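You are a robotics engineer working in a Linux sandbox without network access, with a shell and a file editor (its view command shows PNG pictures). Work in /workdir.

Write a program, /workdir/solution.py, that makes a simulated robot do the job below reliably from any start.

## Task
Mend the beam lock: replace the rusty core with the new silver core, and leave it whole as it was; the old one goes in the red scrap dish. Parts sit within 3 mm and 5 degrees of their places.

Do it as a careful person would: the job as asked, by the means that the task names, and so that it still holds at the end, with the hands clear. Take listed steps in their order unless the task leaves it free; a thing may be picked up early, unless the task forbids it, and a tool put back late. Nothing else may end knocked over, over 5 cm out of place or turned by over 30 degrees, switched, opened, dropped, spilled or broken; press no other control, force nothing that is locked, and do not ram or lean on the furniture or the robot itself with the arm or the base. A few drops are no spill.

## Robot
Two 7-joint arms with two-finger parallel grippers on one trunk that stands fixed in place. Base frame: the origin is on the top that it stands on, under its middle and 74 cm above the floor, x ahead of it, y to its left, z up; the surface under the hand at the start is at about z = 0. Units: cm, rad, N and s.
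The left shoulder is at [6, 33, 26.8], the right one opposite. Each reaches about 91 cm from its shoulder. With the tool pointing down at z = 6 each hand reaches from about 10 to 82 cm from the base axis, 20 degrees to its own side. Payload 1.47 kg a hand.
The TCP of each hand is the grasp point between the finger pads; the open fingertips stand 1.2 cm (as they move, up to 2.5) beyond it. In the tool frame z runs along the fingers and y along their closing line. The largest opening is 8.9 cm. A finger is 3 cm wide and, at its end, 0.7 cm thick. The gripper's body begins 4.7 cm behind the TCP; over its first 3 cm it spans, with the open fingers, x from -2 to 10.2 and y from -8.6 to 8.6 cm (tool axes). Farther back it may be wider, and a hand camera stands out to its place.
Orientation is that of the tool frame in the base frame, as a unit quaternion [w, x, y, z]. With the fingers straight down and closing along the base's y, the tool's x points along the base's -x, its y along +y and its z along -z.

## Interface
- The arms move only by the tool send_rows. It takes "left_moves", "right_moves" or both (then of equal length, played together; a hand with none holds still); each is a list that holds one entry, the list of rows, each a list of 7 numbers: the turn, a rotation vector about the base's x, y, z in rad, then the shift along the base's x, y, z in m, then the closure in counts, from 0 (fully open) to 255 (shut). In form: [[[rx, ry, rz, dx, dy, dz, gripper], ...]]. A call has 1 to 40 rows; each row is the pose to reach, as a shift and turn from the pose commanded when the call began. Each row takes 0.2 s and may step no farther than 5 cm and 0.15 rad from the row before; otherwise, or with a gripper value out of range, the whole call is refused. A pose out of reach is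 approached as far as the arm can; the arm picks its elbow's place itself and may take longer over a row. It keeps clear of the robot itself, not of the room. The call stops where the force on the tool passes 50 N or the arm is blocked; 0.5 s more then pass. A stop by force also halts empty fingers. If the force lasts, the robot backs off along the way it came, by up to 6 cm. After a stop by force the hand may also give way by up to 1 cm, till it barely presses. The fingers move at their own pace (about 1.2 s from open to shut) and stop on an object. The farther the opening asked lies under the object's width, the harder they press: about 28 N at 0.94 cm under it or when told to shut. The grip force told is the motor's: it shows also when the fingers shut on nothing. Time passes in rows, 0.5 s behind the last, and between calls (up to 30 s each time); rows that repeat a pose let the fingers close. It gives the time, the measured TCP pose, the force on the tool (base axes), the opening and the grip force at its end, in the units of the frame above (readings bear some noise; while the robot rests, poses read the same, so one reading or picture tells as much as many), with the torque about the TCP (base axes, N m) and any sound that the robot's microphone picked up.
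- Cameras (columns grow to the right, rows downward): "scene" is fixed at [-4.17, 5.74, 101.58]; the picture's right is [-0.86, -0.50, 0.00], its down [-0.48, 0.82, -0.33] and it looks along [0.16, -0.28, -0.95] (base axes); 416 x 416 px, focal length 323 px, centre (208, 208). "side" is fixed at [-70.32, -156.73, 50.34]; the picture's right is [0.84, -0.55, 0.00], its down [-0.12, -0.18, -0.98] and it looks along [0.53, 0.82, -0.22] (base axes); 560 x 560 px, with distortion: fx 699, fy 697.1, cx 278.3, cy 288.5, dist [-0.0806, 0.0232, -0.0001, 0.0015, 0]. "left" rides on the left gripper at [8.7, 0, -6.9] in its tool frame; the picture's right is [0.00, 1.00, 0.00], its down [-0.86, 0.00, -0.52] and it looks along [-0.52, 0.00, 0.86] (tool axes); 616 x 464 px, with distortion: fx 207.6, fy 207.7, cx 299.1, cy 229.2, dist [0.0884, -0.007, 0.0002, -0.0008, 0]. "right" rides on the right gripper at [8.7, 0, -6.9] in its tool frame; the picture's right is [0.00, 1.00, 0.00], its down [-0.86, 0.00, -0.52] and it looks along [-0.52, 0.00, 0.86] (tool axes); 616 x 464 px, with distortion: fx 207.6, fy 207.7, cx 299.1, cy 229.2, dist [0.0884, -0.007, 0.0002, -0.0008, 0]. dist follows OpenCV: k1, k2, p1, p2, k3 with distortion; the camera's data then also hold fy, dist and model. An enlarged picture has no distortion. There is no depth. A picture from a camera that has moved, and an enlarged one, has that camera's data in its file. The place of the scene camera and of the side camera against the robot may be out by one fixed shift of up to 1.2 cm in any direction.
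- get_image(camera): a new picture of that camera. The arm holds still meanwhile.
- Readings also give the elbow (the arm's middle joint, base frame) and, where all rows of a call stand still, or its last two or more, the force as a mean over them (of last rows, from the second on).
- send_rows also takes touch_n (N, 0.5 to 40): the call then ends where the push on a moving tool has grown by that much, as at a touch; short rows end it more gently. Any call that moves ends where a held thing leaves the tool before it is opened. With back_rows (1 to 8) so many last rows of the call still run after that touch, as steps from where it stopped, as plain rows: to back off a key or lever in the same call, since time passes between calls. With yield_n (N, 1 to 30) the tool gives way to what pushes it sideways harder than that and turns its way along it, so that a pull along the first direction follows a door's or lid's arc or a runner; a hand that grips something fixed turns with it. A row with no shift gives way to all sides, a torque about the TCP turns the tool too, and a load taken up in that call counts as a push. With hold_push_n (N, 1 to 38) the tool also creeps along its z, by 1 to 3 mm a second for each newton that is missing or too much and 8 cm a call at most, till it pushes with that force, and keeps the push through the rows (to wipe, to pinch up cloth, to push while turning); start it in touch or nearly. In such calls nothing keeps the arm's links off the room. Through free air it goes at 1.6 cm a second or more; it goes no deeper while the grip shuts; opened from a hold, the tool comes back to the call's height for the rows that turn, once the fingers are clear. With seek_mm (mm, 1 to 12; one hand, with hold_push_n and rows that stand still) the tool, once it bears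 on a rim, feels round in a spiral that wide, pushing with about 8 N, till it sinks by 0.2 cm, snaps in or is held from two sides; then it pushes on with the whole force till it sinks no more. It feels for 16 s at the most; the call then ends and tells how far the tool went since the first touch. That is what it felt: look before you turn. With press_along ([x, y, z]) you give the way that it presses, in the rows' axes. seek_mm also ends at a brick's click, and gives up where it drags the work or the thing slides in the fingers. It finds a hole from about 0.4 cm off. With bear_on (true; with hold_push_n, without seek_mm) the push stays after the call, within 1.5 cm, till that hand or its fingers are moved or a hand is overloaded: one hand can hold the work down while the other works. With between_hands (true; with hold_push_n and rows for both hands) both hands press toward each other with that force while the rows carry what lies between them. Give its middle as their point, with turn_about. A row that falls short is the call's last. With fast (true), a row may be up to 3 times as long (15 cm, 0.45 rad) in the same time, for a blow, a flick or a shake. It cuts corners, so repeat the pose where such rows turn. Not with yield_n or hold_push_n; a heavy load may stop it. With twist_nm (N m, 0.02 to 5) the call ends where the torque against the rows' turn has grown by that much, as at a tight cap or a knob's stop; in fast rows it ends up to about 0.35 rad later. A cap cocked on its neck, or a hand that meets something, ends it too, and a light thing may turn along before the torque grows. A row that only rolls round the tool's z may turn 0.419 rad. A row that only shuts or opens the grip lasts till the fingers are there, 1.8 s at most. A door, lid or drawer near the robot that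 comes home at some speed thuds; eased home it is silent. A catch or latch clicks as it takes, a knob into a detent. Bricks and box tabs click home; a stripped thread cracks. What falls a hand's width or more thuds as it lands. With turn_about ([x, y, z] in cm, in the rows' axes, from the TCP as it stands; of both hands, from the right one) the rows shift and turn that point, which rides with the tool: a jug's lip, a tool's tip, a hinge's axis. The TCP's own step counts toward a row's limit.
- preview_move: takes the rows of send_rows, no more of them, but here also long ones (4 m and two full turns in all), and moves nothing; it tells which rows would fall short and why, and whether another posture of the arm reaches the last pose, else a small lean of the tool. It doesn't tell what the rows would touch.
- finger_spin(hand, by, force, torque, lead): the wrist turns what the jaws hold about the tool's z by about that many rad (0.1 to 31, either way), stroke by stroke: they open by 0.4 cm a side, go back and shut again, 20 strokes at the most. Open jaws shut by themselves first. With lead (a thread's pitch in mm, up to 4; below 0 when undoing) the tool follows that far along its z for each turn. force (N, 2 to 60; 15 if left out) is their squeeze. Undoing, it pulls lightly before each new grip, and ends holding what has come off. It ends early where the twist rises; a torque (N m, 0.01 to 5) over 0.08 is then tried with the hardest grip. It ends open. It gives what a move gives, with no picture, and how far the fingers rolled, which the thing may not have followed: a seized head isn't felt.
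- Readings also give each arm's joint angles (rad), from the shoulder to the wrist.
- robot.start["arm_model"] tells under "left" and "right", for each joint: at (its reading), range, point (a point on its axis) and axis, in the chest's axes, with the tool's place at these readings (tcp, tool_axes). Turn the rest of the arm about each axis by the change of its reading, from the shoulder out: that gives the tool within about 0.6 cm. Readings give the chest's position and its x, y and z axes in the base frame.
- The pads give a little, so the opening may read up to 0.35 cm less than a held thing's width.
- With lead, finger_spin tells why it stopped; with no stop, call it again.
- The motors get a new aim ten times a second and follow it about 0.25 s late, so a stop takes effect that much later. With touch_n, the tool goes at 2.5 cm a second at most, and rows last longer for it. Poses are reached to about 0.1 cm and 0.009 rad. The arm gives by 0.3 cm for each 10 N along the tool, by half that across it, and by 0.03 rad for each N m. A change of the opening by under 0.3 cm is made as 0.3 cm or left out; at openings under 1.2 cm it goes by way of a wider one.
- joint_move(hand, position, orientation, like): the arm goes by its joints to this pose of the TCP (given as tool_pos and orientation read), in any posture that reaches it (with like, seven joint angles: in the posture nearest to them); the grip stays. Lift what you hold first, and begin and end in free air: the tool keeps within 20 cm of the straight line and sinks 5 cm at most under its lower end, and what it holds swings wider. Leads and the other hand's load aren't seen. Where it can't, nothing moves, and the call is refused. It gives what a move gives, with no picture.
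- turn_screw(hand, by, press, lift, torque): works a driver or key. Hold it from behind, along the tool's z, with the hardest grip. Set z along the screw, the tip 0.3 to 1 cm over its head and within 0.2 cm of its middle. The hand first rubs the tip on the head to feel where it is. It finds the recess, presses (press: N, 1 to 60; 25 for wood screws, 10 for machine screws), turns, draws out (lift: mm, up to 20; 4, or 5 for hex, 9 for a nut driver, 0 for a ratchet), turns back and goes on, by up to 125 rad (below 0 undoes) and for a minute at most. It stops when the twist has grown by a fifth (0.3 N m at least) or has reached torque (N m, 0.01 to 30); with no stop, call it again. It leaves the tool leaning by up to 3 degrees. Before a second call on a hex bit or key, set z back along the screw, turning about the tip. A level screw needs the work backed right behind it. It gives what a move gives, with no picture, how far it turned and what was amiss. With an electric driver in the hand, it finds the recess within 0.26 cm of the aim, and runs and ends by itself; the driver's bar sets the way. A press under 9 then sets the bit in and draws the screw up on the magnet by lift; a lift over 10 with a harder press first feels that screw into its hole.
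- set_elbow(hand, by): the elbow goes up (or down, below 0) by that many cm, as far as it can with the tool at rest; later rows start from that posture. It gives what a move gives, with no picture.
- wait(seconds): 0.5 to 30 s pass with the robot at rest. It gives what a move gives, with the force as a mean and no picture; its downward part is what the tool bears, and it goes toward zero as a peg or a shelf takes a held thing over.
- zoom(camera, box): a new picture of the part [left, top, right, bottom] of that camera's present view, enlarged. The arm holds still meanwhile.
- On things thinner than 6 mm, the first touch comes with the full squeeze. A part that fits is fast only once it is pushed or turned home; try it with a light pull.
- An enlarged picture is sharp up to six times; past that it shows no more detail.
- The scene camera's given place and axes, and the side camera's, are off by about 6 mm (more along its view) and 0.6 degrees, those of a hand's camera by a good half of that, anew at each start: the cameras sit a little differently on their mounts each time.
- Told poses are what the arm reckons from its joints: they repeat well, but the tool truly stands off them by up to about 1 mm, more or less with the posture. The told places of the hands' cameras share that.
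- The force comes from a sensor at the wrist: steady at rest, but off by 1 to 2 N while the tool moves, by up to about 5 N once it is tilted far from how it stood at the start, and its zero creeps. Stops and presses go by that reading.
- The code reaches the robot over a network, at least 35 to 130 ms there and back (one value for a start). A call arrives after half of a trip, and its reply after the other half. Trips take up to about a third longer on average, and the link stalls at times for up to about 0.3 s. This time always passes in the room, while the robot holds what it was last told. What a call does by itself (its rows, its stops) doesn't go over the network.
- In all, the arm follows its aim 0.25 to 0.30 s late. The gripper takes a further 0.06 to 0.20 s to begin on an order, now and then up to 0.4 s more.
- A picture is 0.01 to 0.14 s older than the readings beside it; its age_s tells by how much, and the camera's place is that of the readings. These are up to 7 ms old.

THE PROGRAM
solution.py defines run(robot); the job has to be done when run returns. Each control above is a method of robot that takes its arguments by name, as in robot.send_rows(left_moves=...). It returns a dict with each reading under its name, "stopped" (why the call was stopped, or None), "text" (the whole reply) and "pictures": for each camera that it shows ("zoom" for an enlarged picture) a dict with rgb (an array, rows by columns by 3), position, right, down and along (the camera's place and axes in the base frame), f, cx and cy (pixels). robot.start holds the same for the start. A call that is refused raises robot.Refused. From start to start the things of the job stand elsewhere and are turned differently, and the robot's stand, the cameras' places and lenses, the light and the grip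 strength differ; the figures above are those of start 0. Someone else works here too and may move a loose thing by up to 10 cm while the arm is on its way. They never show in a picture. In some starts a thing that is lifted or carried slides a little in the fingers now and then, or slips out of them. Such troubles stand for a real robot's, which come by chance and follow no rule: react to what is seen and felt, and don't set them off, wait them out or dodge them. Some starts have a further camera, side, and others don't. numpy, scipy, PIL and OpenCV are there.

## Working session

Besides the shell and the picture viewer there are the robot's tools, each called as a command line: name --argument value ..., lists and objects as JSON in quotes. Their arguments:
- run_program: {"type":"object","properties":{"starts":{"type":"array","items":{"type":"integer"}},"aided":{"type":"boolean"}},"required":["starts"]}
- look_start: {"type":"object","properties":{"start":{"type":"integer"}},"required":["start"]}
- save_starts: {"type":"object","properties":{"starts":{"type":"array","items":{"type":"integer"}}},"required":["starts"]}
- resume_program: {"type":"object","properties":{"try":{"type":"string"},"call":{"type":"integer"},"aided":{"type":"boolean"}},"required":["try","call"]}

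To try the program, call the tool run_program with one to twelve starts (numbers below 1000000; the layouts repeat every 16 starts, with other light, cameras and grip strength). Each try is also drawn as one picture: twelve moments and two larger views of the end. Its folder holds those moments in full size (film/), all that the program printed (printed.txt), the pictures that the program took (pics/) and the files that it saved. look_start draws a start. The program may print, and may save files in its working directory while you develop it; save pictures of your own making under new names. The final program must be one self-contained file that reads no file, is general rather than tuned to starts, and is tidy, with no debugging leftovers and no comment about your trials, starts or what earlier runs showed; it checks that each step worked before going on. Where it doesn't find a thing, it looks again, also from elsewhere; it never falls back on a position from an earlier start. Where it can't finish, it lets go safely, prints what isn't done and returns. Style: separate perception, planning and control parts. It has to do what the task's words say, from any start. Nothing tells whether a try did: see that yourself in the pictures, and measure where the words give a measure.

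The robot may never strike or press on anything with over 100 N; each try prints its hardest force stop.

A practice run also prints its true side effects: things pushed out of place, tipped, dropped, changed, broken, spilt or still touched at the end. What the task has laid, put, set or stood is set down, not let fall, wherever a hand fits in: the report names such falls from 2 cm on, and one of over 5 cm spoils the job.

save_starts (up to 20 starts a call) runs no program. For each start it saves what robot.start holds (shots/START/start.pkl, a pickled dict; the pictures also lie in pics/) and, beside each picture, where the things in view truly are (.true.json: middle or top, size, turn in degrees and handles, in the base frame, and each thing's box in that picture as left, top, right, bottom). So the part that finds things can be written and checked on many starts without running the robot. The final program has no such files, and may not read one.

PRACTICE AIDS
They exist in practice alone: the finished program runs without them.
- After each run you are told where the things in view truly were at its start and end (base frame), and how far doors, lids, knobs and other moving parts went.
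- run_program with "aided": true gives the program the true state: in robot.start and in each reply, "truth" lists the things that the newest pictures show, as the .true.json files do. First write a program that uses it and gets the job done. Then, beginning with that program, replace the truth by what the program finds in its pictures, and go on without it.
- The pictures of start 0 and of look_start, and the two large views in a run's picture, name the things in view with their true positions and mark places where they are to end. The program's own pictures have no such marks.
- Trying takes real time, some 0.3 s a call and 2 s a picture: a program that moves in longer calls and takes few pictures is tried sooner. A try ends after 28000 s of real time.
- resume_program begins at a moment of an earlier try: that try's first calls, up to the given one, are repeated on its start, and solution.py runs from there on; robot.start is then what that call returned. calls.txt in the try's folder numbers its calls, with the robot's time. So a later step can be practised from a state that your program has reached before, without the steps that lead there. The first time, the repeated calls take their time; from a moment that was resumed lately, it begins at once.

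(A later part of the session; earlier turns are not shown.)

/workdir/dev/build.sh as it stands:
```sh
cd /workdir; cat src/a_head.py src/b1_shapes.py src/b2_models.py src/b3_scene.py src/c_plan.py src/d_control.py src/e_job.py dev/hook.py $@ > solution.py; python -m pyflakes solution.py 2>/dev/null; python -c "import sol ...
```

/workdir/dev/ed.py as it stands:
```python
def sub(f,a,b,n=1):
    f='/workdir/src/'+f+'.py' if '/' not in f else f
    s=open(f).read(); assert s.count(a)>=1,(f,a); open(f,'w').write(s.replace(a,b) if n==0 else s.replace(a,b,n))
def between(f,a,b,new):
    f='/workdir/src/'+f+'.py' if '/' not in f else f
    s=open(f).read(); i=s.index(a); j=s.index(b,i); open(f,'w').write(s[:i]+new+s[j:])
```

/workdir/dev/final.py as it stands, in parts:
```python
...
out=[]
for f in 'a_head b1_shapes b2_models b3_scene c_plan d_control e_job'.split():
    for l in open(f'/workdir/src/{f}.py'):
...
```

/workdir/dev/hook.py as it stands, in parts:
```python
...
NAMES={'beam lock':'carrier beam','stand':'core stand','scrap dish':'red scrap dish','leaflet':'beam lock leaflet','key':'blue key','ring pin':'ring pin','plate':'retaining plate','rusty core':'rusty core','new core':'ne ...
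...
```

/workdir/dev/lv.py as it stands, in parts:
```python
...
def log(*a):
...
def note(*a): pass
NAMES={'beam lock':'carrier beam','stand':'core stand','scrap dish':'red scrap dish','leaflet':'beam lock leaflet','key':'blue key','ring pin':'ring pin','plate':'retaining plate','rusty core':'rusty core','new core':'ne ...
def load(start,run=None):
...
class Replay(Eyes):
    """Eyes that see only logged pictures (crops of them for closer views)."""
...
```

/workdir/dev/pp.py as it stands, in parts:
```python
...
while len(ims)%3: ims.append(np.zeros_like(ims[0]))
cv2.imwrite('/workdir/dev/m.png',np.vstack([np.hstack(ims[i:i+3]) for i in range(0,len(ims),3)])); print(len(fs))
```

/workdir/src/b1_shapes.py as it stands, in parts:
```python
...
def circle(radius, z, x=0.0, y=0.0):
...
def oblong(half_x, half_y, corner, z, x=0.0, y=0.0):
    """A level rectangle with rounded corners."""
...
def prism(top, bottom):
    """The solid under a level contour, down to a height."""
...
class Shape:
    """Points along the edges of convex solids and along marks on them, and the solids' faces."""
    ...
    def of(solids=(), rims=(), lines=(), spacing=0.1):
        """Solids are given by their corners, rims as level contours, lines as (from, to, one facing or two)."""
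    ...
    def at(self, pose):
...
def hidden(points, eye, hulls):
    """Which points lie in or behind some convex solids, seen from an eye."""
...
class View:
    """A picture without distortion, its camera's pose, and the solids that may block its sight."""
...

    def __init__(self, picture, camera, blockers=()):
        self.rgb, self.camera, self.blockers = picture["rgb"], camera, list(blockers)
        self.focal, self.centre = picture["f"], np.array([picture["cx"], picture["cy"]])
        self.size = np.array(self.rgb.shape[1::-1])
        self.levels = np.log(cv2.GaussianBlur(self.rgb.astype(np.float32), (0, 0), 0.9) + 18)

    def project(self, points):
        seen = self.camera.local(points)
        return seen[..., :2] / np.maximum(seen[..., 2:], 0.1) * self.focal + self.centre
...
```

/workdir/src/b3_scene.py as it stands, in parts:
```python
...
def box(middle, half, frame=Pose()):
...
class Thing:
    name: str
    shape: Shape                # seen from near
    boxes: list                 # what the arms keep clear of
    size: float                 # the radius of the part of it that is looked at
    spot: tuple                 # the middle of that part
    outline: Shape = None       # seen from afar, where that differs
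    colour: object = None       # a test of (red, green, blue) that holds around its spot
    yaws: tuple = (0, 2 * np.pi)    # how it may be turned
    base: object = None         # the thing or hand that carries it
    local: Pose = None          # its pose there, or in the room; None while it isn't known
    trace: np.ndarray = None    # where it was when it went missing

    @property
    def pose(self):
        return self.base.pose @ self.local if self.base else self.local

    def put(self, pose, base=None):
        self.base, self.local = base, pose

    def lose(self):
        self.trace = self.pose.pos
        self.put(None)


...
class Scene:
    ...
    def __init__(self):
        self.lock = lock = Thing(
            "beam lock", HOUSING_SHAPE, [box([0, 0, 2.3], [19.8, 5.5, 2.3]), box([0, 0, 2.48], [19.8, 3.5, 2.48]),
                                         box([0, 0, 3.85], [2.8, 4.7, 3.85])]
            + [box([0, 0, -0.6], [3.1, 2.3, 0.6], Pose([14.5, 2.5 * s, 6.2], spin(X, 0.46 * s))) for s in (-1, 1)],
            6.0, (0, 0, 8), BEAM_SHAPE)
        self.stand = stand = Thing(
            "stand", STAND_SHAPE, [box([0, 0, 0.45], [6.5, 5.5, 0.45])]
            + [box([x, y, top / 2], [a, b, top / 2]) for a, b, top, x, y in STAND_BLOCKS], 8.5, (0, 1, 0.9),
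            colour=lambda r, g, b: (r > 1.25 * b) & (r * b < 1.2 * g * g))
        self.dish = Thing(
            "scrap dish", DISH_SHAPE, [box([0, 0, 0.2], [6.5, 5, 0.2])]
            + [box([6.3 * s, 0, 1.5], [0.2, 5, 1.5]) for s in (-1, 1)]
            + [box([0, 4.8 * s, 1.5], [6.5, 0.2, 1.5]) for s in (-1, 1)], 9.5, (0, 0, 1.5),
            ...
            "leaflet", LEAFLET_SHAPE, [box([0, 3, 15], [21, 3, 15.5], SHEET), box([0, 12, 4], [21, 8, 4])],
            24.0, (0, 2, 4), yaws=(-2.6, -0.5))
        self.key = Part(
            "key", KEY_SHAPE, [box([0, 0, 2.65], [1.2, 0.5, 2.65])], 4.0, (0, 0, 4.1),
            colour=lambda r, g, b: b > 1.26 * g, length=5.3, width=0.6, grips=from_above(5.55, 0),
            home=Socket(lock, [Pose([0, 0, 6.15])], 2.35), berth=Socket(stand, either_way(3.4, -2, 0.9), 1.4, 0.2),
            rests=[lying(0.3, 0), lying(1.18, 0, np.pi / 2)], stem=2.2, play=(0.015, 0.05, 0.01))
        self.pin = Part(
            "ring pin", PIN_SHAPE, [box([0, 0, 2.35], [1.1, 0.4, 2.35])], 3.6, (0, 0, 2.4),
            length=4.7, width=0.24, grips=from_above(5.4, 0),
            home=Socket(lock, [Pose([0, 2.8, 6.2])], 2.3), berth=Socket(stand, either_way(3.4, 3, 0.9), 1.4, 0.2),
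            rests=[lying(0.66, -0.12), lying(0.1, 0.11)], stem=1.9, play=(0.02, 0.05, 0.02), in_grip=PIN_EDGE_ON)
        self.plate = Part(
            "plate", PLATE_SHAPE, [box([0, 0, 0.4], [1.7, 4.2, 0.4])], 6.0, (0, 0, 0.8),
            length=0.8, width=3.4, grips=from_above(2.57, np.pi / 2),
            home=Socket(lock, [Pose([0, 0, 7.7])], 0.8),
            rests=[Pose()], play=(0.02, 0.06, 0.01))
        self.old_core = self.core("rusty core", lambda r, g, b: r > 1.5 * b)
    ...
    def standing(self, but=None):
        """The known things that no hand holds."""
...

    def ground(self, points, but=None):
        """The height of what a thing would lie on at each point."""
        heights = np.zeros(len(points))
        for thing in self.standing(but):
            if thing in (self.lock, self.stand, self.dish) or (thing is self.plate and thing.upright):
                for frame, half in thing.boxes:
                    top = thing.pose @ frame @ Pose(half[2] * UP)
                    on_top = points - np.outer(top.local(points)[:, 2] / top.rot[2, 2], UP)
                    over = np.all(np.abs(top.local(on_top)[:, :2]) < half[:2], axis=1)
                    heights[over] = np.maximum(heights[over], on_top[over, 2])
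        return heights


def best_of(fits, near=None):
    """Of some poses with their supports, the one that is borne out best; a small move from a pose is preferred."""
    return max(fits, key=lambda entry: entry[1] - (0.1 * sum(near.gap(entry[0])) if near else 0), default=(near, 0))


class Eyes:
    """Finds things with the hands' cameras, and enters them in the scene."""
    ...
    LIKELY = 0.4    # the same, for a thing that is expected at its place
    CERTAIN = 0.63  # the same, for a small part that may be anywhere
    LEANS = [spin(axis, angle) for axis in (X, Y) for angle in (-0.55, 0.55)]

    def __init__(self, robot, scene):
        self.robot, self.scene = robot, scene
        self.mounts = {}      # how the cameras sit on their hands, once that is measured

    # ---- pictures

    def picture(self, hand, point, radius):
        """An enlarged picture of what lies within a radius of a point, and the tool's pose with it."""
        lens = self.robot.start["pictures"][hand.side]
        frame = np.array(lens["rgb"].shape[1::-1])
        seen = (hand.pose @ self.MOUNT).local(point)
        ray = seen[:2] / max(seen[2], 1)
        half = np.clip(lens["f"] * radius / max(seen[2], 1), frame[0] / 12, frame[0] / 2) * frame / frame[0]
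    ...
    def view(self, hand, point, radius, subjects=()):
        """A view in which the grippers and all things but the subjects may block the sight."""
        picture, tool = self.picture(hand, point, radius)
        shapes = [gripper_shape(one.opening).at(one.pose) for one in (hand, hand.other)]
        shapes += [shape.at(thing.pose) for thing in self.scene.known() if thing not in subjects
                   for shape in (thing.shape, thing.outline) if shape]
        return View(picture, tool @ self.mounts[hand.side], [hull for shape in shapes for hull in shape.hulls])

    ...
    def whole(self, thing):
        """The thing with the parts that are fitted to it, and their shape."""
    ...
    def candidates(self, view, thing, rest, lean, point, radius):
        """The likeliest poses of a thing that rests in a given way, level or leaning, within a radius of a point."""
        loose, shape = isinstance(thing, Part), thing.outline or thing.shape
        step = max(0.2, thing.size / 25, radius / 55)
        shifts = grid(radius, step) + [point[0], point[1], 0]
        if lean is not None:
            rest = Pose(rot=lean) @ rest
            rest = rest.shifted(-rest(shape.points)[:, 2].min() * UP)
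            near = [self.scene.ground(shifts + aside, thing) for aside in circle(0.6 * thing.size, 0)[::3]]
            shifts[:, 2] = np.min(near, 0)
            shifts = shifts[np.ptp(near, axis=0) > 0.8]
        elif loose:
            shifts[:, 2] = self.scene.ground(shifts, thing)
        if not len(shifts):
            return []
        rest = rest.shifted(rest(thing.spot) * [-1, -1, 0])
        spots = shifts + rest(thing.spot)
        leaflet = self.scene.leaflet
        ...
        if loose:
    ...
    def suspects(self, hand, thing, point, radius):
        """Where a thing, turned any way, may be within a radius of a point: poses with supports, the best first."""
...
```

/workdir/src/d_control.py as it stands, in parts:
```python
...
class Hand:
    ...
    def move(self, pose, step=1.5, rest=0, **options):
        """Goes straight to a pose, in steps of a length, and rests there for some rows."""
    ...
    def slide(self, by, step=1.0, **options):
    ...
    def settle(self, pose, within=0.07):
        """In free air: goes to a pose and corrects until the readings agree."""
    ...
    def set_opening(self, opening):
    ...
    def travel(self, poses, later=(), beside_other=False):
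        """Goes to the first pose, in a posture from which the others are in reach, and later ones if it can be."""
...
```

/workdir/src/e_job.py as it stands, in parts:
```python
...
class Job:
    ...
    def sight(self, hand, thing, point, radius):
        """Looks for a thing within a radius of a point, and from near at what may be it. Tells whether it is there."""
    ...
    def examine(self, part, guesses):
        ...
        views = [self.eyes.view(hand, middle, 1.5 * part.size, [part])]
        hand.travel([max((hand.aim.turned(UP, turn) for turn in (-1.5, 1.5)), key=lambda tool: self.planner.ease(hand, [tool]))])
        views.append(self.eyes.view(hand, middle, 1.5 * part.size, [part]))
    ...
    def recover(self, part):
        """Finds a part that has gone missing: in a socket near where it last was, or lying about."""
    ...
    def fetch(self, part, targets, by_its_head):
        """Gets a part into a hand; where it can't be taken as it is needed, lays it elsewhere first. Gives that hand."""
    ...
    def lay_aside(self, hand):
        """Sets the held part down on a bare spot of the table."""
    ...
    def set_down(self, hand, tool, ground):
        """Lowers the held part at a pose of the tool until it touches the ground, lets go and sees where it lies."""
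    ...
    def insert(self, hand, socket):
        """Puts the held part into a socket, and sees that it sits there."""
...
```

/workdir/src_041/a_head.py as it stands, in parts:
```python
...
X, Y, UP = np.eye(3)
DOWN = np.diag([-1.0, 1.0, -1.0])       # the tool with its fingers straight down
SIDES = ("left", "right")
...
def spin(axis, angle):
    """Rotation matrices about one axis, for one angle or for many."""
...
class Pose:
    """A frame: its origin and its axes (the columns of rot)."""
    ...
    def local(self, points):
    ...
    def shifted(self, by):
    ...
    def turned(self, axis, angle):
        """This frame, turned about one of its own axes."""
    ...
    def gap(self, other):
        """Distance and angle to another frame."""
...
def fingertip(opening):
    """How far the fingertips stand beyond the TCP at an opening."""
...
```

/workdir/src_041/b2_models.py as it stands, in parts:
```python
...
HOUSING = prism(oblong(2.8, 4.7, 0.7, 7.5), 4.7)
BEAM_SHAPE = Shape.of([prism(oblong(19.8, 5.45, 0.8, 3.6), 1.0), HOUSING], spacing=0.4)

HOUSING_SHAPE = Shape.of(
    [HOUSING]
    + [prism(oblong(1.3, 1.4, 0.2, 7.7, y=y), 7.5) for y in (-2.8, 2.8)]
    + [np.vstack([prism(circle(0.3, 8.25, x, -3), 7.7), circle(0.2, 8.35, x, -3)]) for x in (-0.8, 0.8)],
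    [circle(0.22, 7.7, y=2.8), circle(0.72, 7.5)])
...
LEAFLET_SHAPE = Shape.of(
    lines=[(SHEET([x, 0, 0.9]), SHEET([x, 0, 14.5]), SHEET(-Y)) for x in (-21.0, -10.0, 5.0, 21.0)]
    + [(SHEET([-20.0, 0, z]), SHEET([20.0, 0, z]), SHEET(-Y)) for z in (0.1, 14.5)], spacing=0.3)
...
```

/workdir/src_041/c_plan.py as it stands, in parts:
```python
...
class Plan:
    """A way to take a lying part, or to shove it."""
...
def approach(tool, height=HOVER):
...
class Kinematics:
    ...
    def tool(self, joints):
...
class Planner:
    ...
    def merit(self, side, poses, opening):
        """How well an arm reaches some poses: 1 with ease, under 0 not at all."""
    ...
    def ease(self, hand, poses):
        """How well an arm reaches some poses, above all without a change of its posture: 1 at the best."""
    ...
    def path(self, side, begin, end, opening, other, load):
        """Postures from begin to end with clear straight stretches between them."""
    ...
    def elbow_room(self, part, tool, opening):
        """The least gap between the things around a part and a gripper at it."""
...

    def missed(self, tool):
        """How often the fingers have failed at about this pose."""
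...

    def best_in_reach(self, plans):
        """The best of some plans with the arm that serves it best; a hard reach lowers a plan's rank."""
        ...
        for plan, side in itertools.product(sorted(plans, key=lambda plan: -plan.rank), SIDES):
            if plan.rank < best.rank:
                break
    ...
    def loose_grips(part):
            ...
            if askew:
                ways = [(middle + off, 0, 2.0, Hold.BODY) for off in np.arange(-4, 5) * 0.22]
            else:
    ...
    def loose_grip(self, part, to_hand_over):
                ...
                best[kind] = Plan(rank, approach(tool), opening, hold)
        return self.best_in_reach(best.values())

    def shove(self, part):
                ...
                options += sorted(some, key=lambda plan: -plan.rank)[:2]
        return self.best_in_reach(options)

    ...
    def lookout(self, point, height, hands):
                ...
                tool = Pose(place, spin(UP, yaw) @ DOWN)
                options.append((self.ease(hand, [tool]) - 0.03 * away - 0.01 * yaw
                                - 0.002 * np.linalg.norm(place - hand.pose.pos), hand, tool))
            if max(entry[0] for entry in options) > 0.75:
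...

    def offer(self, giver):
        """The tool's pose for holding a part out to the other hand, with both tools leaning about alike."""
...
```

```bash
cd /workdir; cp -r src src_043; cat > /tmp/e3.py <<'EOF'
import sys; sys.path.insert(0,'/workdir/dev')
from ed import *
sub('b2_models',"BEAM_SHAPE = Shape.of([prism(oblong(19.8, 5.45, 0.8, 3.6), 1.0), HOUSING], spacing=0.4)",
"""BEAM = np.vstack([oblong(19.8, half_width, 0.3, z) for half_width, z in ((3.5, 0.1), (5.45, 2.4), (5.45, 3.6))])
BEAM_SHAPE = Shape.of([BEAM, HOUSING], spacing=0.4)""")
between('b3_scene','            "beam lock", HOUSING_SHAPE,','            + [box([0, 0, -0.6]','''            "beam lock", HOUSING_SHAPE,
            [box([0, 0, 3.3], [19.8, 5.5, 1.3]), box([0, 0, 2.5], [19.8, 4.8, 1.5]), box([0, 0, 2.48], [19.8, 3.7, 2.48]),
             box([0, 0, 3.85], [2.8, 4.7, 3.85])]
''')
sub('b3_scene',"box([0, 0, 3.85], [2.8, 4.7, 3.85])]","box([0, 0, 6], [2.8, 4.7, 1.7])]")
between('b3_scene',"    def ground(self","def best_of",'''    def ground(self, points, but=None, roofs=True):
        """The height of what a thing would lie on at each point; without roofs, it lies under what overhangs."""
        heights = np.zeros(len(points))
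        for thing in self.standing(but):
            if thing in (self.lock, self.stand, self.dish) or (thing is self.plate and thing.upright):
                for frame, half in thing.boxes:
                    top = thing.pose @ frame @ Pose(half[2] * UP)
                    on_top = points - np.outer(top.local(points)[:, 2] / top.rot[2, 2], UP)
                    over = np.all(np.abs(top.local(on_top)[:, :2]) < half[:2], axis=1) & (roofs or frame.pos[2] < half[2] + 0.5)
                    heights[over] = np.maximum(heights[over], on_top[over, 2])
        return heights

    def in_sight(self, points, eye):
        """The share of some points that the lock and the leaflet don't hide from an eye."""
        shapes = [(thing.outline or thing.shape).at(thing.pose) for thing in (self.lock, self.leaflet)]
        return 1 - hidden(points, eye, shapes[0].hulls + shapes[1].hulls).mean()


''')
sub('b3_scene','''            shifts[:, 2] = self.scene.ground(shifts, thing)
''','''            shifts = np.unique(np.vstack([shifts + np.outer(self.scene.ground(shifts, thing, roofs), UP)
                                          for roofs in (True, False)]), axis=0)
''')
sub('b3_scene',"near = [self.scene.ground(shifts + aside, thing) for","near = [self.scene.ground(shifts + aside, thing) for")
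# tint
sub('b1_shapes','''    def __init__(self, picture, camera, blockers=()):''','''    def __init__(self, picture, camera, blockers=(), tint=None):''')
sub('b1_shapes','''(0, 0), 0.9) + 18)
''','''(0, 0), 0.9) + 18)
        if tint:
            self.levels = np.dstack([tint(*np.moveaxis(self.levels, 2, 0))] * 3)
''')
sub('b3_scene','''    yaws: tuple = (0, 2 * np.pi)''','''    tint: object = None         # a mix of the logs of (red, green, blue) in which it stands out when it lies about
    yaws: tuple = (0, 2 * np.pi)''')
sub('b3_scene','''3.6, (0, 0, 2.4),
            length=4.7,''','''3.6, (0, 0, 2.4),
            tint=lambda r, g, b: 0.5 * np.maximum((r + g) / 2 - b, 0.15), length=4.7,''')
sub('b3_scene','''        return View(picture, tool @ self.mounts[hand.side], [hull for shape in shapes for hull in shape.hulls])''',
'''        tint = next((thing.tint for thing in subjects if thing.base is None), None)
        return View(picture, tool @ self.mounts[hand.side], [hull for shape in shapes for hull in shape.hulls], tint)''')
EOF
python /tmp/e3.py; grep -n "TROUBLE\|discover\|resolve" runs/040_start4/log.txt | sed -n 1,60p | cut -c1-150
```

```text
4:   [1] discover 0.75  r beam lock 0.79 err [-0.01 -0.05] yaw -0.2 tilt 0.0/0
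5:   [1] discover 0.75  r beam lock 0.61 err [-0.01 -0.05] yaw 179.7 tilt 0.0/0
6:   [3] discover 0.95  r leaflet 0.81 err [0.08 0.09] yaw -0.5 tilt 0.0/0
7:   [3] discover 0.78  r leaflet 0.81 err [0.09 0.07] yaw -0.5 tilt 0.0/0
8:   [3] discover 0.77  r leaflet 0.81 err [-0.06  0.03] yaw -1.1 tilt 0.0/0
9:   [9] discover 0.91  r scrap dish 0.93 err [0.1  0.02] yaw 0.5 tilt 0.0/0
10:   [9] discover 0.76  r scrap dish 0.53 err [0.39 0.11] yaw -3.4 tilt 0.0/0
11:   [9] discover 0.74  r scrap dish 0.49 err [0.24 0.29] yaw 6.4 tilt 0.0/0
14:   [11] discover 0.86  l stand 0.9 err [-0.18  0.02] yaw 0.5 tilt 0.0/0
15:   [11] discover 0.66  l stand 0.9 err [-0.18  0.02] yaw 0.5 tilt 0.0/0
17:   [13] discover 0.85  r new core 0.8 err [-0.07  0.01  0.14] yaw -90.0 tilt 80.5/80
18:   [13] discover 0.79  r new core 0.55 err [-0.01  0.16  0.05] yaw -84.0 tilt 80.9/80
19:   [13] discover 0.69  r new core 0.43 err [-0.68  1.24  0.04] yaw -13.7 tilt 74.1/80
22:   [14] resolve r new core 0.79 err [-0.02  0.05 -0.03] yaw -88.6 tilt 80.4/80
23:   [15] resolve r new core 0.79 err [-0.02  0.05 -0.03] yaw -88.6 tilt 80.4/80
46:  TROUBLE the ring pin left the fingers
48:   [23] discover 0.79  l ring pin 0.48 err [ 0.56 -2.17 -0.04] yaw -12.9 tilt 97.7/97
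49:   [23] discover 0.75  l ring pin 0.47 err [ 0.98 -2.04 -0.02] yaw 7.5 tilt 97.0/97
50:   [23] discover 0.71  l ring pin 0.43 err [ 0.43  0.11 -0.04] yaw 160.0 tilt 97.9/97
51:   [23] discover 0.75  l ring pin 0.42 err [ 0.51 -2.18 -0.03] yaw -15.0 tilt 82.1/97
52:   [24] discover 0.70  l ring pin 0.49 err [ 0.32  0.11 -0.02] yaw 169.5 tilt 82.9/97
53:   [25] discover 0.68  l ring pin 0.35 err [ 0.01 -5.67  4.36] yaw 150.0 tilt 93.0/97
54:   [23] discover 0.71 lean l ring pin 0.49 err [ 0.68 -1.72  1.02] yaw -11.5 tilt 130.5/97
55:   [23] discover 0.67 lean l ring pin 0.45 err [ 0.86 -1.73  1.03] yaw 4.8 tilt 130.3/97
58:   [26] resolve l ring pin 0 
59:   [27] resolve l ring pin 0 
63:   [29] discover 0.72  l ring pin 0.42 err [-4.69 -2.04  4.98] yaw -177.5 tilt 97.4/97
64:   [30] discover 0.72  l ring pin 0.43 err [ 0.32  0.1  -0.03] yaw 165.0 tilt 97.1/97
65:   [30] discover 0.71  l ring pin 0.44 err [ 0.62 -2.18 -0.03] yaw -13.1 tilt 97.1/97
66:   [30] discover 0.77  l ring pin 0.45 err [ 0.63 -2.1  -0.05] yaw -16.4 tilt 84.0/97
67:   [29] discover 0.74  l ring pin 0.43 err [-4.   -3.51  4.94] yaw -1.2 tilt 81.6/97
68:   [30] discover 0.70  l ring pin 0.49 err [ 0.78 -2.13 -0.06] yaw -10.2 tilt 85.2/97
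69:   [30] discover 0.73 lean l ring pin 0.51 err [ 0.84 -1.98  0.25] yaw -3.3 tilt 99.3/97
70:   [30] discover 0.71 lean l ring pin 0.4 err [0.44 0.37 0.34] yaw 166.4 tilt 95.1/97
71:   [30] discover 0.71 lean l ring pin 0.47 err [ 0.69 -2.13  0.32] yaw -19.2 tilt 97.7/97
72:   [30] discover 0.70 lean l ring pin 0.49 err [ 0.71 -1.58  0.62] yaw -19.9 tilt 66.0/97
73:   [30] discover 0.76 lean l ring pin 0.54 err [ 0.7  -1.76  1.06] yaw -8.4 tilt 131.6/97
76:   [32] resolve l ring pin 0.47 err [ 0.65 -2.32  0.06] yaw -15.8 tilt 93.2/97
77:   [33] resolve l ring pin 0.47 err [ 0.65 -2.32  0.06] yaw -15.8 tilt 93.2/97
80:   [34] resolve l ring pin 0.32 err [-5.06 -2.12  5.26] yaw -165.7 tilt 112.3/97
81:   [35] resolve l ring pin 0.32 err [-5.06 -2.12  5.26] yaw -165.7 tilt 112.3/97
83:   [37] discover 0.79  l ring pin 0.48 err [ 0.58 -2.39 -0.03] yaw -16.2 tilt 97.0/97
84:   [37] discover 0.75  l ring pin 0.45 err [ 1.11 -2.26 -0.03] yaw 8.3 tilt 97.4/97
85:   [38] discover 0.74  l ring pin 0.45 err [-4.74 -0.24  4.91] yaw 168.8 tilt 98.3/97
86:   [37] discover 0.75  l ring pin 0.49 err [ 1.16 -2.1  -0.04] yaw 6.0 tilt 83.3/97
87:   [38] discover 0.75  l ring pin 0.43 err [-4.99 -0.45  4.89] yaw -166.9 tilt 84.4/97
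88:   [37] discover 0.79 lean l ring pin 0.46 err [ 0.74 -2.18  0.36] yaw -18.7 tilt 95.0/97
89:   [37] discover 0.78 lean l ring pin 0.38 err [ 0.71 -1.82  0.58] yaw -31.2 tilt 70.0/97
90:   [37] discover 0.74 lean l ring pin 0.41 err [ 0.68 -2.    1.06] yaw -20.9 tilt 129.4/97
93:   [40] resolve l ring pin 0.43 err [ 0.53 -2.33 -0.18] yaw -13.3 tilt 84.7/97
94:   [41] resolve l ring pin 0.43 err [ 0.53 -2.33 -0.18] yaw -13.3 tilt 84.7/97
97:   [42] resolve l ring pin 0.33 err [-4.87 -0.67  5.19] yaw 144.2 tilt 114.4/97
98:   [43] resolve l ring pin 0.33 err [-4.87 -0.67  5.19] yaw 144.2 tilt 114.4/97
100:   [45] discover 0.67  l ring pin 0.31 err [ -0.82 -16.85   5.02] yaw -14.5 tilt 95.5/97
101:   [45] discover 0.65  l ring pin 0.3 err [ -0.32 -16.52   5.08] yaw -40.0 tilt 93.1/97
102:   [45] discover 0.68  l ring pin 0.32 err [ -0.8  -16.82   4.99] yaw -14.9 tilt 84.1/97
103:   [45] discover 0.68  l ring pin 0.32 err [ -0.26 -16.58   4.89] yaw -50.2 tilt 89.6/97
104:   [46] discover 0.67  l ring pin 0.36 err [-4.96  0.27  4.88] yaw 175.2 tilt 85.6/97
105:   [45] discover 0.68 lean l ring pin 0.32 err [ -0.64 -16.88   4.92] yaw 4.0 tilt 97.4/97
106:   [45] discover 0.67 lean l ring pin 0.3 err [ -0.38 -16.48   5.02] yaw -35.5 tilt 92.7/97
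```

```bash
cd /workdir/dev; cat > pin1.py <<'EOF'
import sys; sys.path.insert(0,'/workdir/dev')
from lv import *
def err(part,pose,t):
    if pose is None: return 9,180
    c=pose([0,0,part.length/2]); return np.linalg.norm(c-t['centre']),abs(np.degrees(np.arccos(np.clip(pose.rot[2,2],-1,1)))-t['tilt'])
n=0
for f in sorted(glob.glob('/workdir/runs/0[2-4]*/log.pkl'))[::-1]:
    try: L=pickle.load(open(f,'rb'))
    except Exception: continue
    k=0
    for i,r in enumerate(L):
        if r['subjects']==['ring pin'] and 'ring pin' not in r['scene'] and r['radius']>7 and 'ring pin' in r['truth'] and 'leaflet' in r['scene']:
            t=r['truth']['ring pin']; rad=(r['radius']-1.8)/1.2
            if np.linalg.norm((r['point']-t['centre'])[:2])>rad or k>=2: continue
            k+=1; out=[]
            for tint in (False,True):
                e=Replay(L,i); p=e.scene.pin; p.put(None)
                if not tint: p.tint=None
                t0=time.time(); s=e.suspects(e.hand,p,r['point'],rad)
                good=[x[1] for x in s if err(p,x[0],t)[0]<0.6]; bad=[x[1] for x in s if err(p,x[0],t)[0]>1.2]
                out.append(f"good {max(good,default=0):.2f} bad {max(bad,default=0):.2f} e {err(p,s[0][0],t)[0] if s else 9:.2f} {time.time()-t0:.0f}s")
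            print(f.split('/')[3],i,e.scene.lock.pose.local(t['centre']).round(1),t['tilt'],' | '.join(out),flush=True); n+=1
    if n>=int(sys.argv[1]): break
EOF
timeout 560 python pin1.py 30
```

```text
043_start4 32 [-15.9  12.9   0.4] 97 good 0.77 bad 0.00 e 0.13 2s | good 0.73 bad 0.00 e 0.13 1s
043_start4 35 [-15.9  12.9   0.4] 97 good 0.75 bad 0.00 e 0.09 2s | good 0.64 bad 0.00 e 0.14 8s
036_start239 21 [-25.4  26.7   0.4] 97 good 0.75 bad 0.00 e 0.06 4s | good 0.71 bad 0.34 e 0.12 1s
033_start228 117 [-1.  10.4  0.4] 97 good 0.86 bad 0.00 e 0.09 1s | good 0.77 bad 0.00 e 0.13 1s
033_start225 60 [-47.8 -24.4   0.4] 97 good 0.36 bad 0.00 e 0.23 2s | good 0.48 bad 0.39 e 0.13 3s
033_start225 63 [-47.8 -24.4   0.4] 97 good 0.58 bad 0.00 e 0.10 2s | good 0.77 bad 0.00 e 0.09 1s
033_start224 87 [-26.5   1.6   0.4] 97 good 0.87 bad 0.00 e 0.13 3s | good 0.80 bad 0.33 e 0.15 2s
033_start224 91 [-32.4   5.7   0.4] 97 good 0.73 bad 0.00 e 0.15 3s | good 0.64 bad 0.38 e 0.16 9s
031_start198 21 [-23.3  17.4   0.4] 97 good 0.63 bad 0.54 e 0.07 13s | good 0.77 bad 0.00 e 0.09 2s
031_start196 25 [-20.2   8.5   0.4] 97 good 0.81 bad 0.00 e 0.22 3s | good 0.73 bad 0.36 e 0.22 2s
031_start195 55 [-10.6  10.8   0.3] 97 good 0.66 bad 0.52 e 0.14 14s | good 0.76 bad 0.00 e 0.18 2s
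031_start195 62 [-27.5  12.5   0.3] 97 good 0.84 bad 0.00 e 0.07 2s | good 0.76 bad 0.00 e 0.09 1s
028_start195 51 [-28.2   7.7   0.4] 97 good 0.77 bad 0.00 e 0.07 3s | good 0.80 bad 0.00 e 0.07 2s
026_start197 44 [6.2 1.3 5.5] 96 good 0.78 bad 0.00 e 0.30 4s | good 0.80 bad 0.00 e 0.40 1s
026_start194 20 [-5.1  0.2  5.4] 97 good 0.83 bad 0.00 e 0.22 3s | good 0.87 bad 0.33 e 0.34 1s
022_start6 26 [ 0.2 14.3  0.4] 97 good 0.81 bad 0.00 e 0.09 2s | good 0.72 bad 0.00 e 0.14 1s
022_start3 30 [-27.   10.6   0.4] 97 good 0.73 bad 0.00 e 0.08 2s | good 0.68 bad 0.00 e 0.12 3s
```

```bash
cd /workdir/dev; ls ../runs/040_start4/ ; cat > pin2.py <<'EOF'
import sys; sys.path.insert(0,'/workdir/dev')
from lv import *
def err(part,pose,t):
    if pose is None: return 9
    return np.linalg.norm(pose([0,0,part.length/2])-t['centre'])
V={'none':None,'.5/.15':lambda r,g,b:0.5*np.maximum((r+g)/2-b,0.15),'.9/.15':lambda r,g,b:0.9*np.maximum((r+g)/2-b,0.15),'.9/.25':lambda r,g,b:0.9*np.maximum((r+g)/2-b,0.25),
'gb':lambda r,g,b:0.9*np.maximum(g-b,0.15),'1.5':lambda r,g,b:1.5*np.maximum((r+g)/2-b,0.2)}
print(list(V))
for f,i in [('040_start4',22),('040_start4',28),('040_start4',36),('043_start4',35),('036_start239',21),('033_start225',60),('033_start224',91),('031_start198',21),('031_start196',25),('026_start194',20),('022_start3',30)]:
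    L=pickle.load(open(f'/workdir/runs/{f}/log.pkl','rb')); r=L[i]; t=r['truth'].get('ring pin'); rad=(r['radius']-1.8)/1.2; out=[]
    for k,tint in V.items():
        e=Replay(L,i); p=e.scene.pin; p.put(None); p.tint=tint
        s=e.suspects(e.hand,p,r['point'],rad)
        out.append(f"{max([x[1] for x in s if err(p,x[0],t)<0.6],default=0):.2f}/{max([x[1] for x in s if err(p,x[0],t)>1.2],default=0):.2f}")
    print(f,i,round(rad),e.scene.lock.pose.local(t['centre']).round(1),' '.join(out),flush=True)
EOF
timeout 560 python pin2.py
```

```text
calls.txt
film
film.png
log.txt
pics
printed.txt
replies.txt
solution.py
['none', '.5/.15', '.9/.15', '.9/.25', 'gb', '1.5']Traceback (most recent call last):
  File "/workdir/dev/pin2.py", line 10, in <module>
    L=pickle.load(open(f'/workdir/runs/{f}/log.pkl','rb')); r=L[i]; t=r['truth'].get('ring pin'); rad=(r['radius']-1.8)/1.2; out=[]
                  ~~~~^^^^^^^^^^^^^^^^^^^^^^^^^^^^^^^^^^^
FileNotFoundError: [Errno 2] No such file or directory: '/workdir/runs/040_start4/log.pkl'
```

```bash
cd /workdir/dev; sed -i "s/('040_start4',22),('040_start4',28),('040_start4',36),//" pin2.py; timeout 560 python pin2.py
```

```text
['none', '.5/.15', '.9/.15', '.9/.25', 'gb', '1.5']
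043_start4 35 6 [-15.9  12.9   0.4] 0.75/0.00 0.64/0.00 0.67/0.00 0.60/0.00 0.67/0.00 0.67/0.00
036_start239 21 12 [-25.4  26.7   0.4] 0.75/0.00 0.71/0.34 0.74/0.00 0.69/0.34 0.72/0.00 0.74/0.00
033_start225 60 12 [-47.8 -24.4   0.4] 0.36/0.00 0.48/0.39 0.50/0.40 0.51/0.36 0.52/0.39 0.48/0.39
033_start224 91 12 [-32.4   5.7   0.4] 0.73/0.00 0.64/0.38 0.70/0.32 0.62/0.34 0.68/0.33 0.71/0.00
031_start198 21 12 [-23.3  17.4   0.4] 0.63/0.54 0.77/0.00 0.81/0.00 0.75/0.00 0.79/0.00 0.81/0.00
031_start196 25 12 [-20.2   8.5   0.4] 0.81/0.00 0.73/0.36 0.79/0.38 0.70/0.34 0.74/0.35 0.76/0.39
026_start194 20 12 [-5.1  0.2  5.4] 0.83/0.00 0.87/0.33 0.92/0.36 0.88/0.00 0.89/0.36 0.92/0.00
022_start3 30 5 [-27.   10.6   0.4] 0.73/0.00 0.68/0.00 0.72/0.00 0.64/0.00 0.70/0.00 0.70/0.00
```

```bash
cd /workdir; cat > /tmp/e4.py <<'EOF'
import sys; sys.path.insert(0,'/workdir/dev')
from ed import *
sub('b3_scene',"0.5 * np.maximum((r + g) / 2 - b, 0.15)","np.maximum((r + g) / 2 - b, 0.15)")
between('b3_scene',"    def in_sight(self","def best_of",'\n')
sub('c_plan',"for off in np.arange(-4, 5) * 0.22]","for off in np.arange(-8, 9) * 0.25]")
sub('c_plan','''    def missed(self, tool):''','''    def blindness(self, tool, point):
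        """How much of the place around a point the lock and the leaflet hide from the camera of a tool at a pose."""
        scene = self.room.scene
        hulls = BEAM_SHAPE.at(scene.lock.pose).hulls + LEAFLET_SHAPE.at(scene.leaflet.pose).hulls
        return hidden(circle(1.5, max(point[2], 0.4), *point[:2]), tool(Eyes.MOUNT.pos), hulls).mean()

    def missed(self, tool):''')
sub('c_plan',"        return self.best_in_reach(best.values())","        return self.best_in_reach(best.values(), part)")
sub('c_plan',"        return self.best_in_reach(options)","        return self.best_in_reach(options, part)")
between('c_plan',"    def best_in_reach(self","            if plan.rank < best.rank:",'''    def best_in_reach(self, plans, part):
        """The best of some plans with the arm that serves it best. A hard reach lowers the rank, as does a poor sight."""
        plans, best = [replace(plan, rank=plan.rank - 0.5 * self.blindness(plan.poses[0], part.middle)) for plan in plans], Plan()
        for plan, side in itertools.product(sorted(plans, key=lambda plan: -plan.rank), SIDES):
''')
sub('c_plan',"options.append((self.ease(hand, [tool]) - 0.03 * away - 0.01 * yaw\n","options.append((self.ease(hand, [tool]) - self.blindness(tool, point) - 0.03 * away - 0.01 * yaw\n")
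sub('c_plan','''    def offer(self, giver):''','''    def second_look(self, hand, point):
        """A pose of the tool, turned from its present one, from which its camera sees a point from another side."""
        return max((hand.aim.turned(UP, turn) for turn in (-1.5, 1.5, -0.9, 0.9)),
                   key=lambda tool: self.ease(hand, [tool]) - self.blindness(tool, point) + 0.4 * tool.gap(hand.aim)[1])

    def offer(self, giver):''')
sub('e_job',"hand.travel([max((hand.aim.turned(UP, turn) for turn in (-1.5, 1.5)), key=lambda tool: self.planner.ease(hand, [tool]))])","hand.travel([self.planner.second_look(hand, middle)])")
EOF
python /tmp/e4.py; sed -n '/def ground/,/^def best_of/p' src/b3_scene.py
cat > dev/lock1.py <<'EOF'
import sys; sys.path.insert(0,'/workdir/dev')
from lv import *
seen=set(); OLD=Shape.of([prism(oblong(19.8, 5.45, 0.8, 3.6), 1.0), HOUSING], spacing=0.4)
for f in sorted(glob.glob('/workdir/runs/0[3-4]*/log.pkl'))[::-1]:
    s=int(f.split('start')[1].split('/')[0])
    if s in seen: continue
    L=pickle.load(open(f,'rb')); seen.add(s)
    i=max(i for i,r in enumerate(L) if r['subjects'][:1]==['beam lock'] and r['radius']>30 and i<14); r=L[i]; t=r['truth']['carrier beam']; out=[]
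    for shape in (OLD,BEAM_SHAPE):
        e=Replay(L,i); p=e.scene.lock; p.outline=shape
        for q in (e.scene.key,e.scene.pin,e.scene.plate,e.scene.old_core): q.put(q.home.seats[0],p)
        v=e.view(e.hand,r['point'],r['radius'],e.whole(p)[0]); c=e.candidates(v,p,Pose(),None,r['point'],28)
        out.append(' '.join(f"{g.score:.2f}:{np.linalg.norm((g.pos-t['centre'])[:2]):.1f}" for g in c))
    print(s,' | '.join(out),flush=True)
    if len(seen)>=24: break
EOF
cd dev; timeout 500 python lock1.py
```

```text
    def ground(self, points, but=None, roofs=True):
        """The height of what a thing would lie on at each point; without roofs, it lies under what overhangs."""
        heights = np.zeros(len(points))
        for thing in self.standing(but):
            if thing in (self.lock, self.stand, self.dish) or (thing is self.plate and thing.upright):
                for frame, half in thing.boxes:
                    top = thing.pose @ frame @ Pose(half[2] * UP)
                    on_top = points - np.outer(top.local(points)[:, 2] / top.rot[2, 2], UP)
                    over = np.all(np.abs(top.local(on_top)[:, :2]) < half[:2], axis=1) & (roofs or frame.pos[2] < half[2] + 0.5)
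                    heights[over] = np.maximum(heights[over], on_top[over, 2])
        return heights


def best_of(fits, near=None):
4 0.80:0.2 0.69:5.9 0.63:6.3 | 0.80:0.2 0.69:5.9 0.65:6.3
0 0.85:0.3 0.70:0.3 0.70:0.2 | 0.84:0.3 0.69:0.2 0.63:1.0
239 0.79:0.2 0.65:2.4 0.61:0.2 | 0.78:0.2 0.65:2.4 0.62:0.2
15 0.79:0.2 0.65:2.4 0.62:0.6 | 0.78:0.2 0.63:1.9 0.61:0.2
255 0.78:0.2 0.63:2.4 0.60:0.2 | 0.77:0.2 0.64:2.4 0.59:0.3
233 0.88:0.2 0.63:14.4 0.62:14.4 | 0.86:0.2 0.64:14.4 0.61:0.2
228 0.75:0.2 0.67:5.8 0.60:21.8 | 0.74:0.2 0.65:5.8 0.64:0.2
224 0.87:0.2 0.71:0.3 0.69:0.2 | 0.88:0.2 0.69:0.5 0.66:0.2
235 0.84:0.0 0.65:0.0 0.63:16.3 | 0.84:0.0 0.65:6.1 0.63:0.0
234 0.85:0.3 0.76:0.3 0.73:0.3 | 0.84:0.3 0.76:0.3 0.72:0.4
232 0.92:0.1 0.74:1.0 0.71:0.1 | 0.92:0.1 0.77:0.5 0.68:1.1
231 0.87:0.3 0.65:0.3 0.61:0.3 | 0.88:0.3 0.82:0.3 0.61:0.5
230 0.80:0.3 0.61:0.2 0.59:14.3 | 0.79:0.3 0.59:14.3 0.59:0.2
229 0.65:0.3 0.64:0.3 0.54:0.3 | 0.65:0.3 0.64:0.3 0.54:15.0
227 0.87:0.2 0.70:0.3 0.62:2.2 | 0.87:0.2 0.66:0.3 0.60:3.0
226 0.82:0.4 0.81:0.4 0.70:0.4 | 0.82:0.4 0.80:0.4 0.69:0.4
225 0.87:0.1 0.64:0.1 0.64:1.0 | 0.87:0.1 0.66:1.4 0.65:0.1
222 0.84:0.3 0.75:0.2 0.71:0.2 | 0.83:0.3 0.76:0.2 0.71:0.2
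221 0.87:0.2 0.69:1.2 0.65:0.3 | 0.89:0.2 0.72:1.2 0.66:0.2
220 0.83:0.4 0.71:0.3 0.64:0.4 | 0.82:0.4 0.70:0.3 0.65:0.4
219 0.87:0.0 0.70:0.5 0.64:6.1 | 0.83:0.0 0.63:6.1 0.62:16.3
218 0.87:0.3 0.70:0.4 0.70:0.3 | 0.88:0.3 0.75:0.3 0.69:0.4
216 0.92:0.1 0.77:0.5 0.77:0.5 | 0.92:0.1 0.76:0.5 0.74:0.7
214 0.77:0.3 0.68:0.2 0.59:0.2 | 0.79:0.2 0.77:0.3 0.59:0.3
```

```bash
cd /workdir; cat > dev/exp_foot.py <<'EOF'

# puts key and pin at the beam's foot, and turns the plate over
_park=Job.park; DONE=set()
def park(job,part):
    sc=job.scene; L=sc.lock.pose; rng=np.random.default_rng(int(job.rig.robot.start['pictures']['scene']['rgb'].sum())+len(DONE))
    if part.name in DONE or part.name not in FOOT+FLIP: return _park(job,part)
    if part.pose is None: job.recover(part)
    hand=job.fetch(part,[],False)
    if part.name in FLIP:
        job.lay_aside(hand); DONE.add(part.name); log('FLIP')
        part.put(part.pose@Pose([0,0,0.8],DOWN)); _rs=Eyes.right_side
        hand=job.fetch(part,[L@part.home.seats[0]],True); log('FLIPPED'); job.lay_aside(hand); return
    for _ in range(60):
        x,s,yaw=rng.uniform(-17,17),rng.choice([-1,1]),rng.uniform(0,6.3)
        tool=L@Pose([x,s*9.5,2.7],spin(UP,yaw)@hand.slant); mid=(tool@part.local)([0,0,part.length/2]); tool=tool.shifted((L([x,s*9,0])-mid)*[1,1,0])
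        push=[L@Pose([x,s*y,0.1+fingertip(0)],spin(UP,q)@DOWN) for q in (0,) for y in (13,6.35)]
        if job.planner.elbow_room(part,tool,2)>0.3 and job.planner.ease(hand,approach(tool))>0.4 and min(job.planner.elbow_room(part,t,0) for t in push)>0 and job.planner.merit(hand.side,approach(push[0])+push[1:],0)>0.1: break
    else: DONE.add(part.name); return _park(job,part)
    hand.travel(approach(tool,9)); job.set_down(hand,tool,0); DONE.add(part.name)
    hand.set_opening(0); hand.travel(approach(push[0])+push[1:]); hand.settle(push[0].shifted(2*UP)); hand.move(push[0],0.3,touch_n=4); hand.move(push[1].shifted((hand.aim.pos[2]-push[1].pos[2]+0.03)*UP),0.3,touch_n=4)
    hand.move(hand.pose.shifted(L.rot@[0,s,0])); hand.slide(9*UP); part.put(L@Pose([x,s*7,8])); part.lose(); log('FOOT',part.name,x,s)
    job.recover(part); log('AT',L.local(TRUTH[NAMES[part.name]]['centre']),L.local(part.middle),part.pose.rot[:,2]@L.rot)
Job.park=park
FOOT=['key','ring pin']; FLIP=[]
EOF
sh dev/build.sh dev/exp_foot.py
```

```text
(no output)
```

run_program --starts '[6,1,2]' --aided true

```text
start 6: the program ran to its end; ended at 742 s after 540 calls; force stops 0; side effects: none; picture: runs/044_start6/film.png
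truly, at the start (base frame, cm): carrier beam middle [14.5, -4.4, 4.2], turned -96.0 degrees; new silver core middle [28.3, 28.3, 0.8], turned -41.0 degrees; retaining plate middle [14.5, -4.4, 8.1], turned -96.0 degrees; ring pin middle [17.3, -4.7, 8.5], turned -96.0 degrees; blue key middle [14.5, -4.4, 8.8], turned -96.0 degrees; scrap dish top [18.4, -35.0, 0.4], turned -100.0 degrees; beam lock leaflet middle [42.6, -7.1, 13.3], turned -93.0 degrees; core stand middle [21.4, 27.9, 1.2], turned -99.0 degrees; red scrap dish middle [18.4, -35.0, 1.5], turned -100.0 degrees
truly, at the end (base frame, cm): carrier beam middle [14.5, -4.4, 4.2], turned -96.0 degrees; new silver core middle [14.5, -4.4, 6.9], turned -96.0 degrees; retaining plate middle [14.5, -4.4, 8.1], turned -96.0 degrees; ring pin middle [17.3, -4.7, 8.5], turned -97.0 degrees; blue key middle [14.5, -4.4, 8.8], turned -95.0 degrees; rusty core middle [19.7, -33.3, 2.0], turned 163.0 degrees; scrap dish top [18.4, -35.0, 0.4], turned -100.0 degrees; beam lock leaflet middle [42.6, -7.1, 13.3], turned -93.0 degrees
The new core is in the lock, the lock is whole again, and the rusty core is in the scrap dish.
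  TROUBLE the plate left the fingers
 cpu 92

start 1: the program ran to its end; ended at 2515 s after 1711 calls; force stops 0; side effects: none; picture: runs/044_start1/film.png
truly, at the start (base frame, cm): carrier beam middle [20.5, 17.7, 4.2], turned -96.0 degrees; new silver core middle [25.8, 54.3, 0.9], turned -13.0 degrees; retaining plate middle [20.5, 17.7, 8.1], turned -96.0 degrees; ring pin middle [23.3, 17.4, 8.5], turned -96.0 degrees; blue key middle [20.5, 17.7, 8.8], turned -96.0 degrees; rusty core middle [20.5, 17.7, 6.9], turned -96.0 degrees; scrap dish top [12.8, -15.2, 0.4], turned -87.0 degrees; beam lock leaflet middle [41.9, 21.6, 13.3], turned -83.0 degrees; core stand middle [19.8, 46.5, 1.2], turned -88.0 degrees
truly, at the end (base frame, cm): carrier beam middle [20.5, 17.7, 4.2], turned -96.0 degrees; new silver core middle [20.5, 17.7, 6.9], turned 84.0 degrees; retaining plate middle [20.5, 17.7, 8.1], turned -96.0 degrees; ring pin middle [71.2, 34.0, 0.4], turned 7.0 degrees; blue key middle [18.2, 43.0, 3.5], turned 92.0 degrees; rusty core middle [12.7, -15.1, 2.0], turned 87.0 degrees; scrap dish top [12.8, -15.2, 0.4], turned -87.0 degrees; beam lock leaflet middle [41.9, 21.6, 13.3], turned -83.0 degrees; green t-shirt middle [31.3, -44.7, 4.1], its own corners (two of the hem, then the upper outer ends) [[44.4, -44.8, 0.3], [29.7, -47.1, 0.2], [40.9, -34.2, 0.1], [39.8, -51.4, 0.1]], the middle of its top edge [18.2, -42.1, 0.8], 13% lying open
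Stopped because the ring pin isn't seen. Not done: fit the ring pin; fit the key; take the hands away.
  TROUBLE the plate left the fingers
  TROUBLE the ring pin left the fingers
  TROUBLE the ring pin isn't seen
  TROUBLE the ring pin isn't seen
  TROUBLE the ring pin isn't seen
  TROUBLE the ring pin isn't seen
  TROUBLE the ring pin isn't seen
  TROUBLE the ring pin isn't seen
  TROUBLE the ring pin isn't seen
  TROUBLE the ring pin isn't seen
  TROUBLE the ring pin isn't seen
  TROUBLE the ring pin isn't seen
  TROUBLE the ring pin isn't seen
  TROUBLE the ring pin isn't seen
  TROUBLE the ring pin isn't seen
  TROUBLE the ring pin isn't seen
 cpu 760

start 2: the program ran to its end; ended at 681 s after 535 calls; force stops 0; side effects: none; picture: runs/044_start2/film.png
truly, at the start (base frame, cm): carrier beam middle [21.2, -21.8, 4.2], turned -89.0 degrees; new silver core middle [19.9, 16.1, 0.8], turned 22.0 degrees; retaining plate middle [21.2, -21.8, 8.1], turned -89.0 degrees; ring pin middle [24.0, -21.8, 8.5], turned -89.0 degrees; blue key middle [21.2, -21.8, 8.8], turned -89.0 degrees; rusty core middle [21.2, -21.8, 6.9], turned -89.0 degrees; scrap dish top [18.3, -55.3, 0.4], turned -96.0 degrees; beam lock leaflet middle [44.5, -24.3, 13.3], turned -94.0 degrees; core stand middle [18.6, 7.4, 1.2], turned -81.0 degrees; red scrap dish middle [18.3, -55.3, 1.5], turned -96.0 degrees
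truly, at the end (base frame, cm): carrier beam middle [21.2, -21.8, 4.2], turned -89.0 degrees; new silver core middle [21.2, -21.8, 6.9], turned 91.0 degrees; retaining plate middle [21.2, -21.8, 8.1], turned -89.0 degrees; ring pin middle [24.0, -21.7, 8.5], turned -89.0 degrees; blue key middle [21.2, -21.8, 8.8], turned -89.0 degrees; rusty core middle [18.4, -55.2, 2.0], turned 175.0 degrees; scrap dish top [18.3, -55.3, 0.4], turned -96.0 degrees; beam lock leaflet middle [44.5, -24.3, 13.3], turned -94.0 degrees
The new core is in the lock, the lock is whole again, and the rusty core is in the scrap dish.
 cpu 76
```

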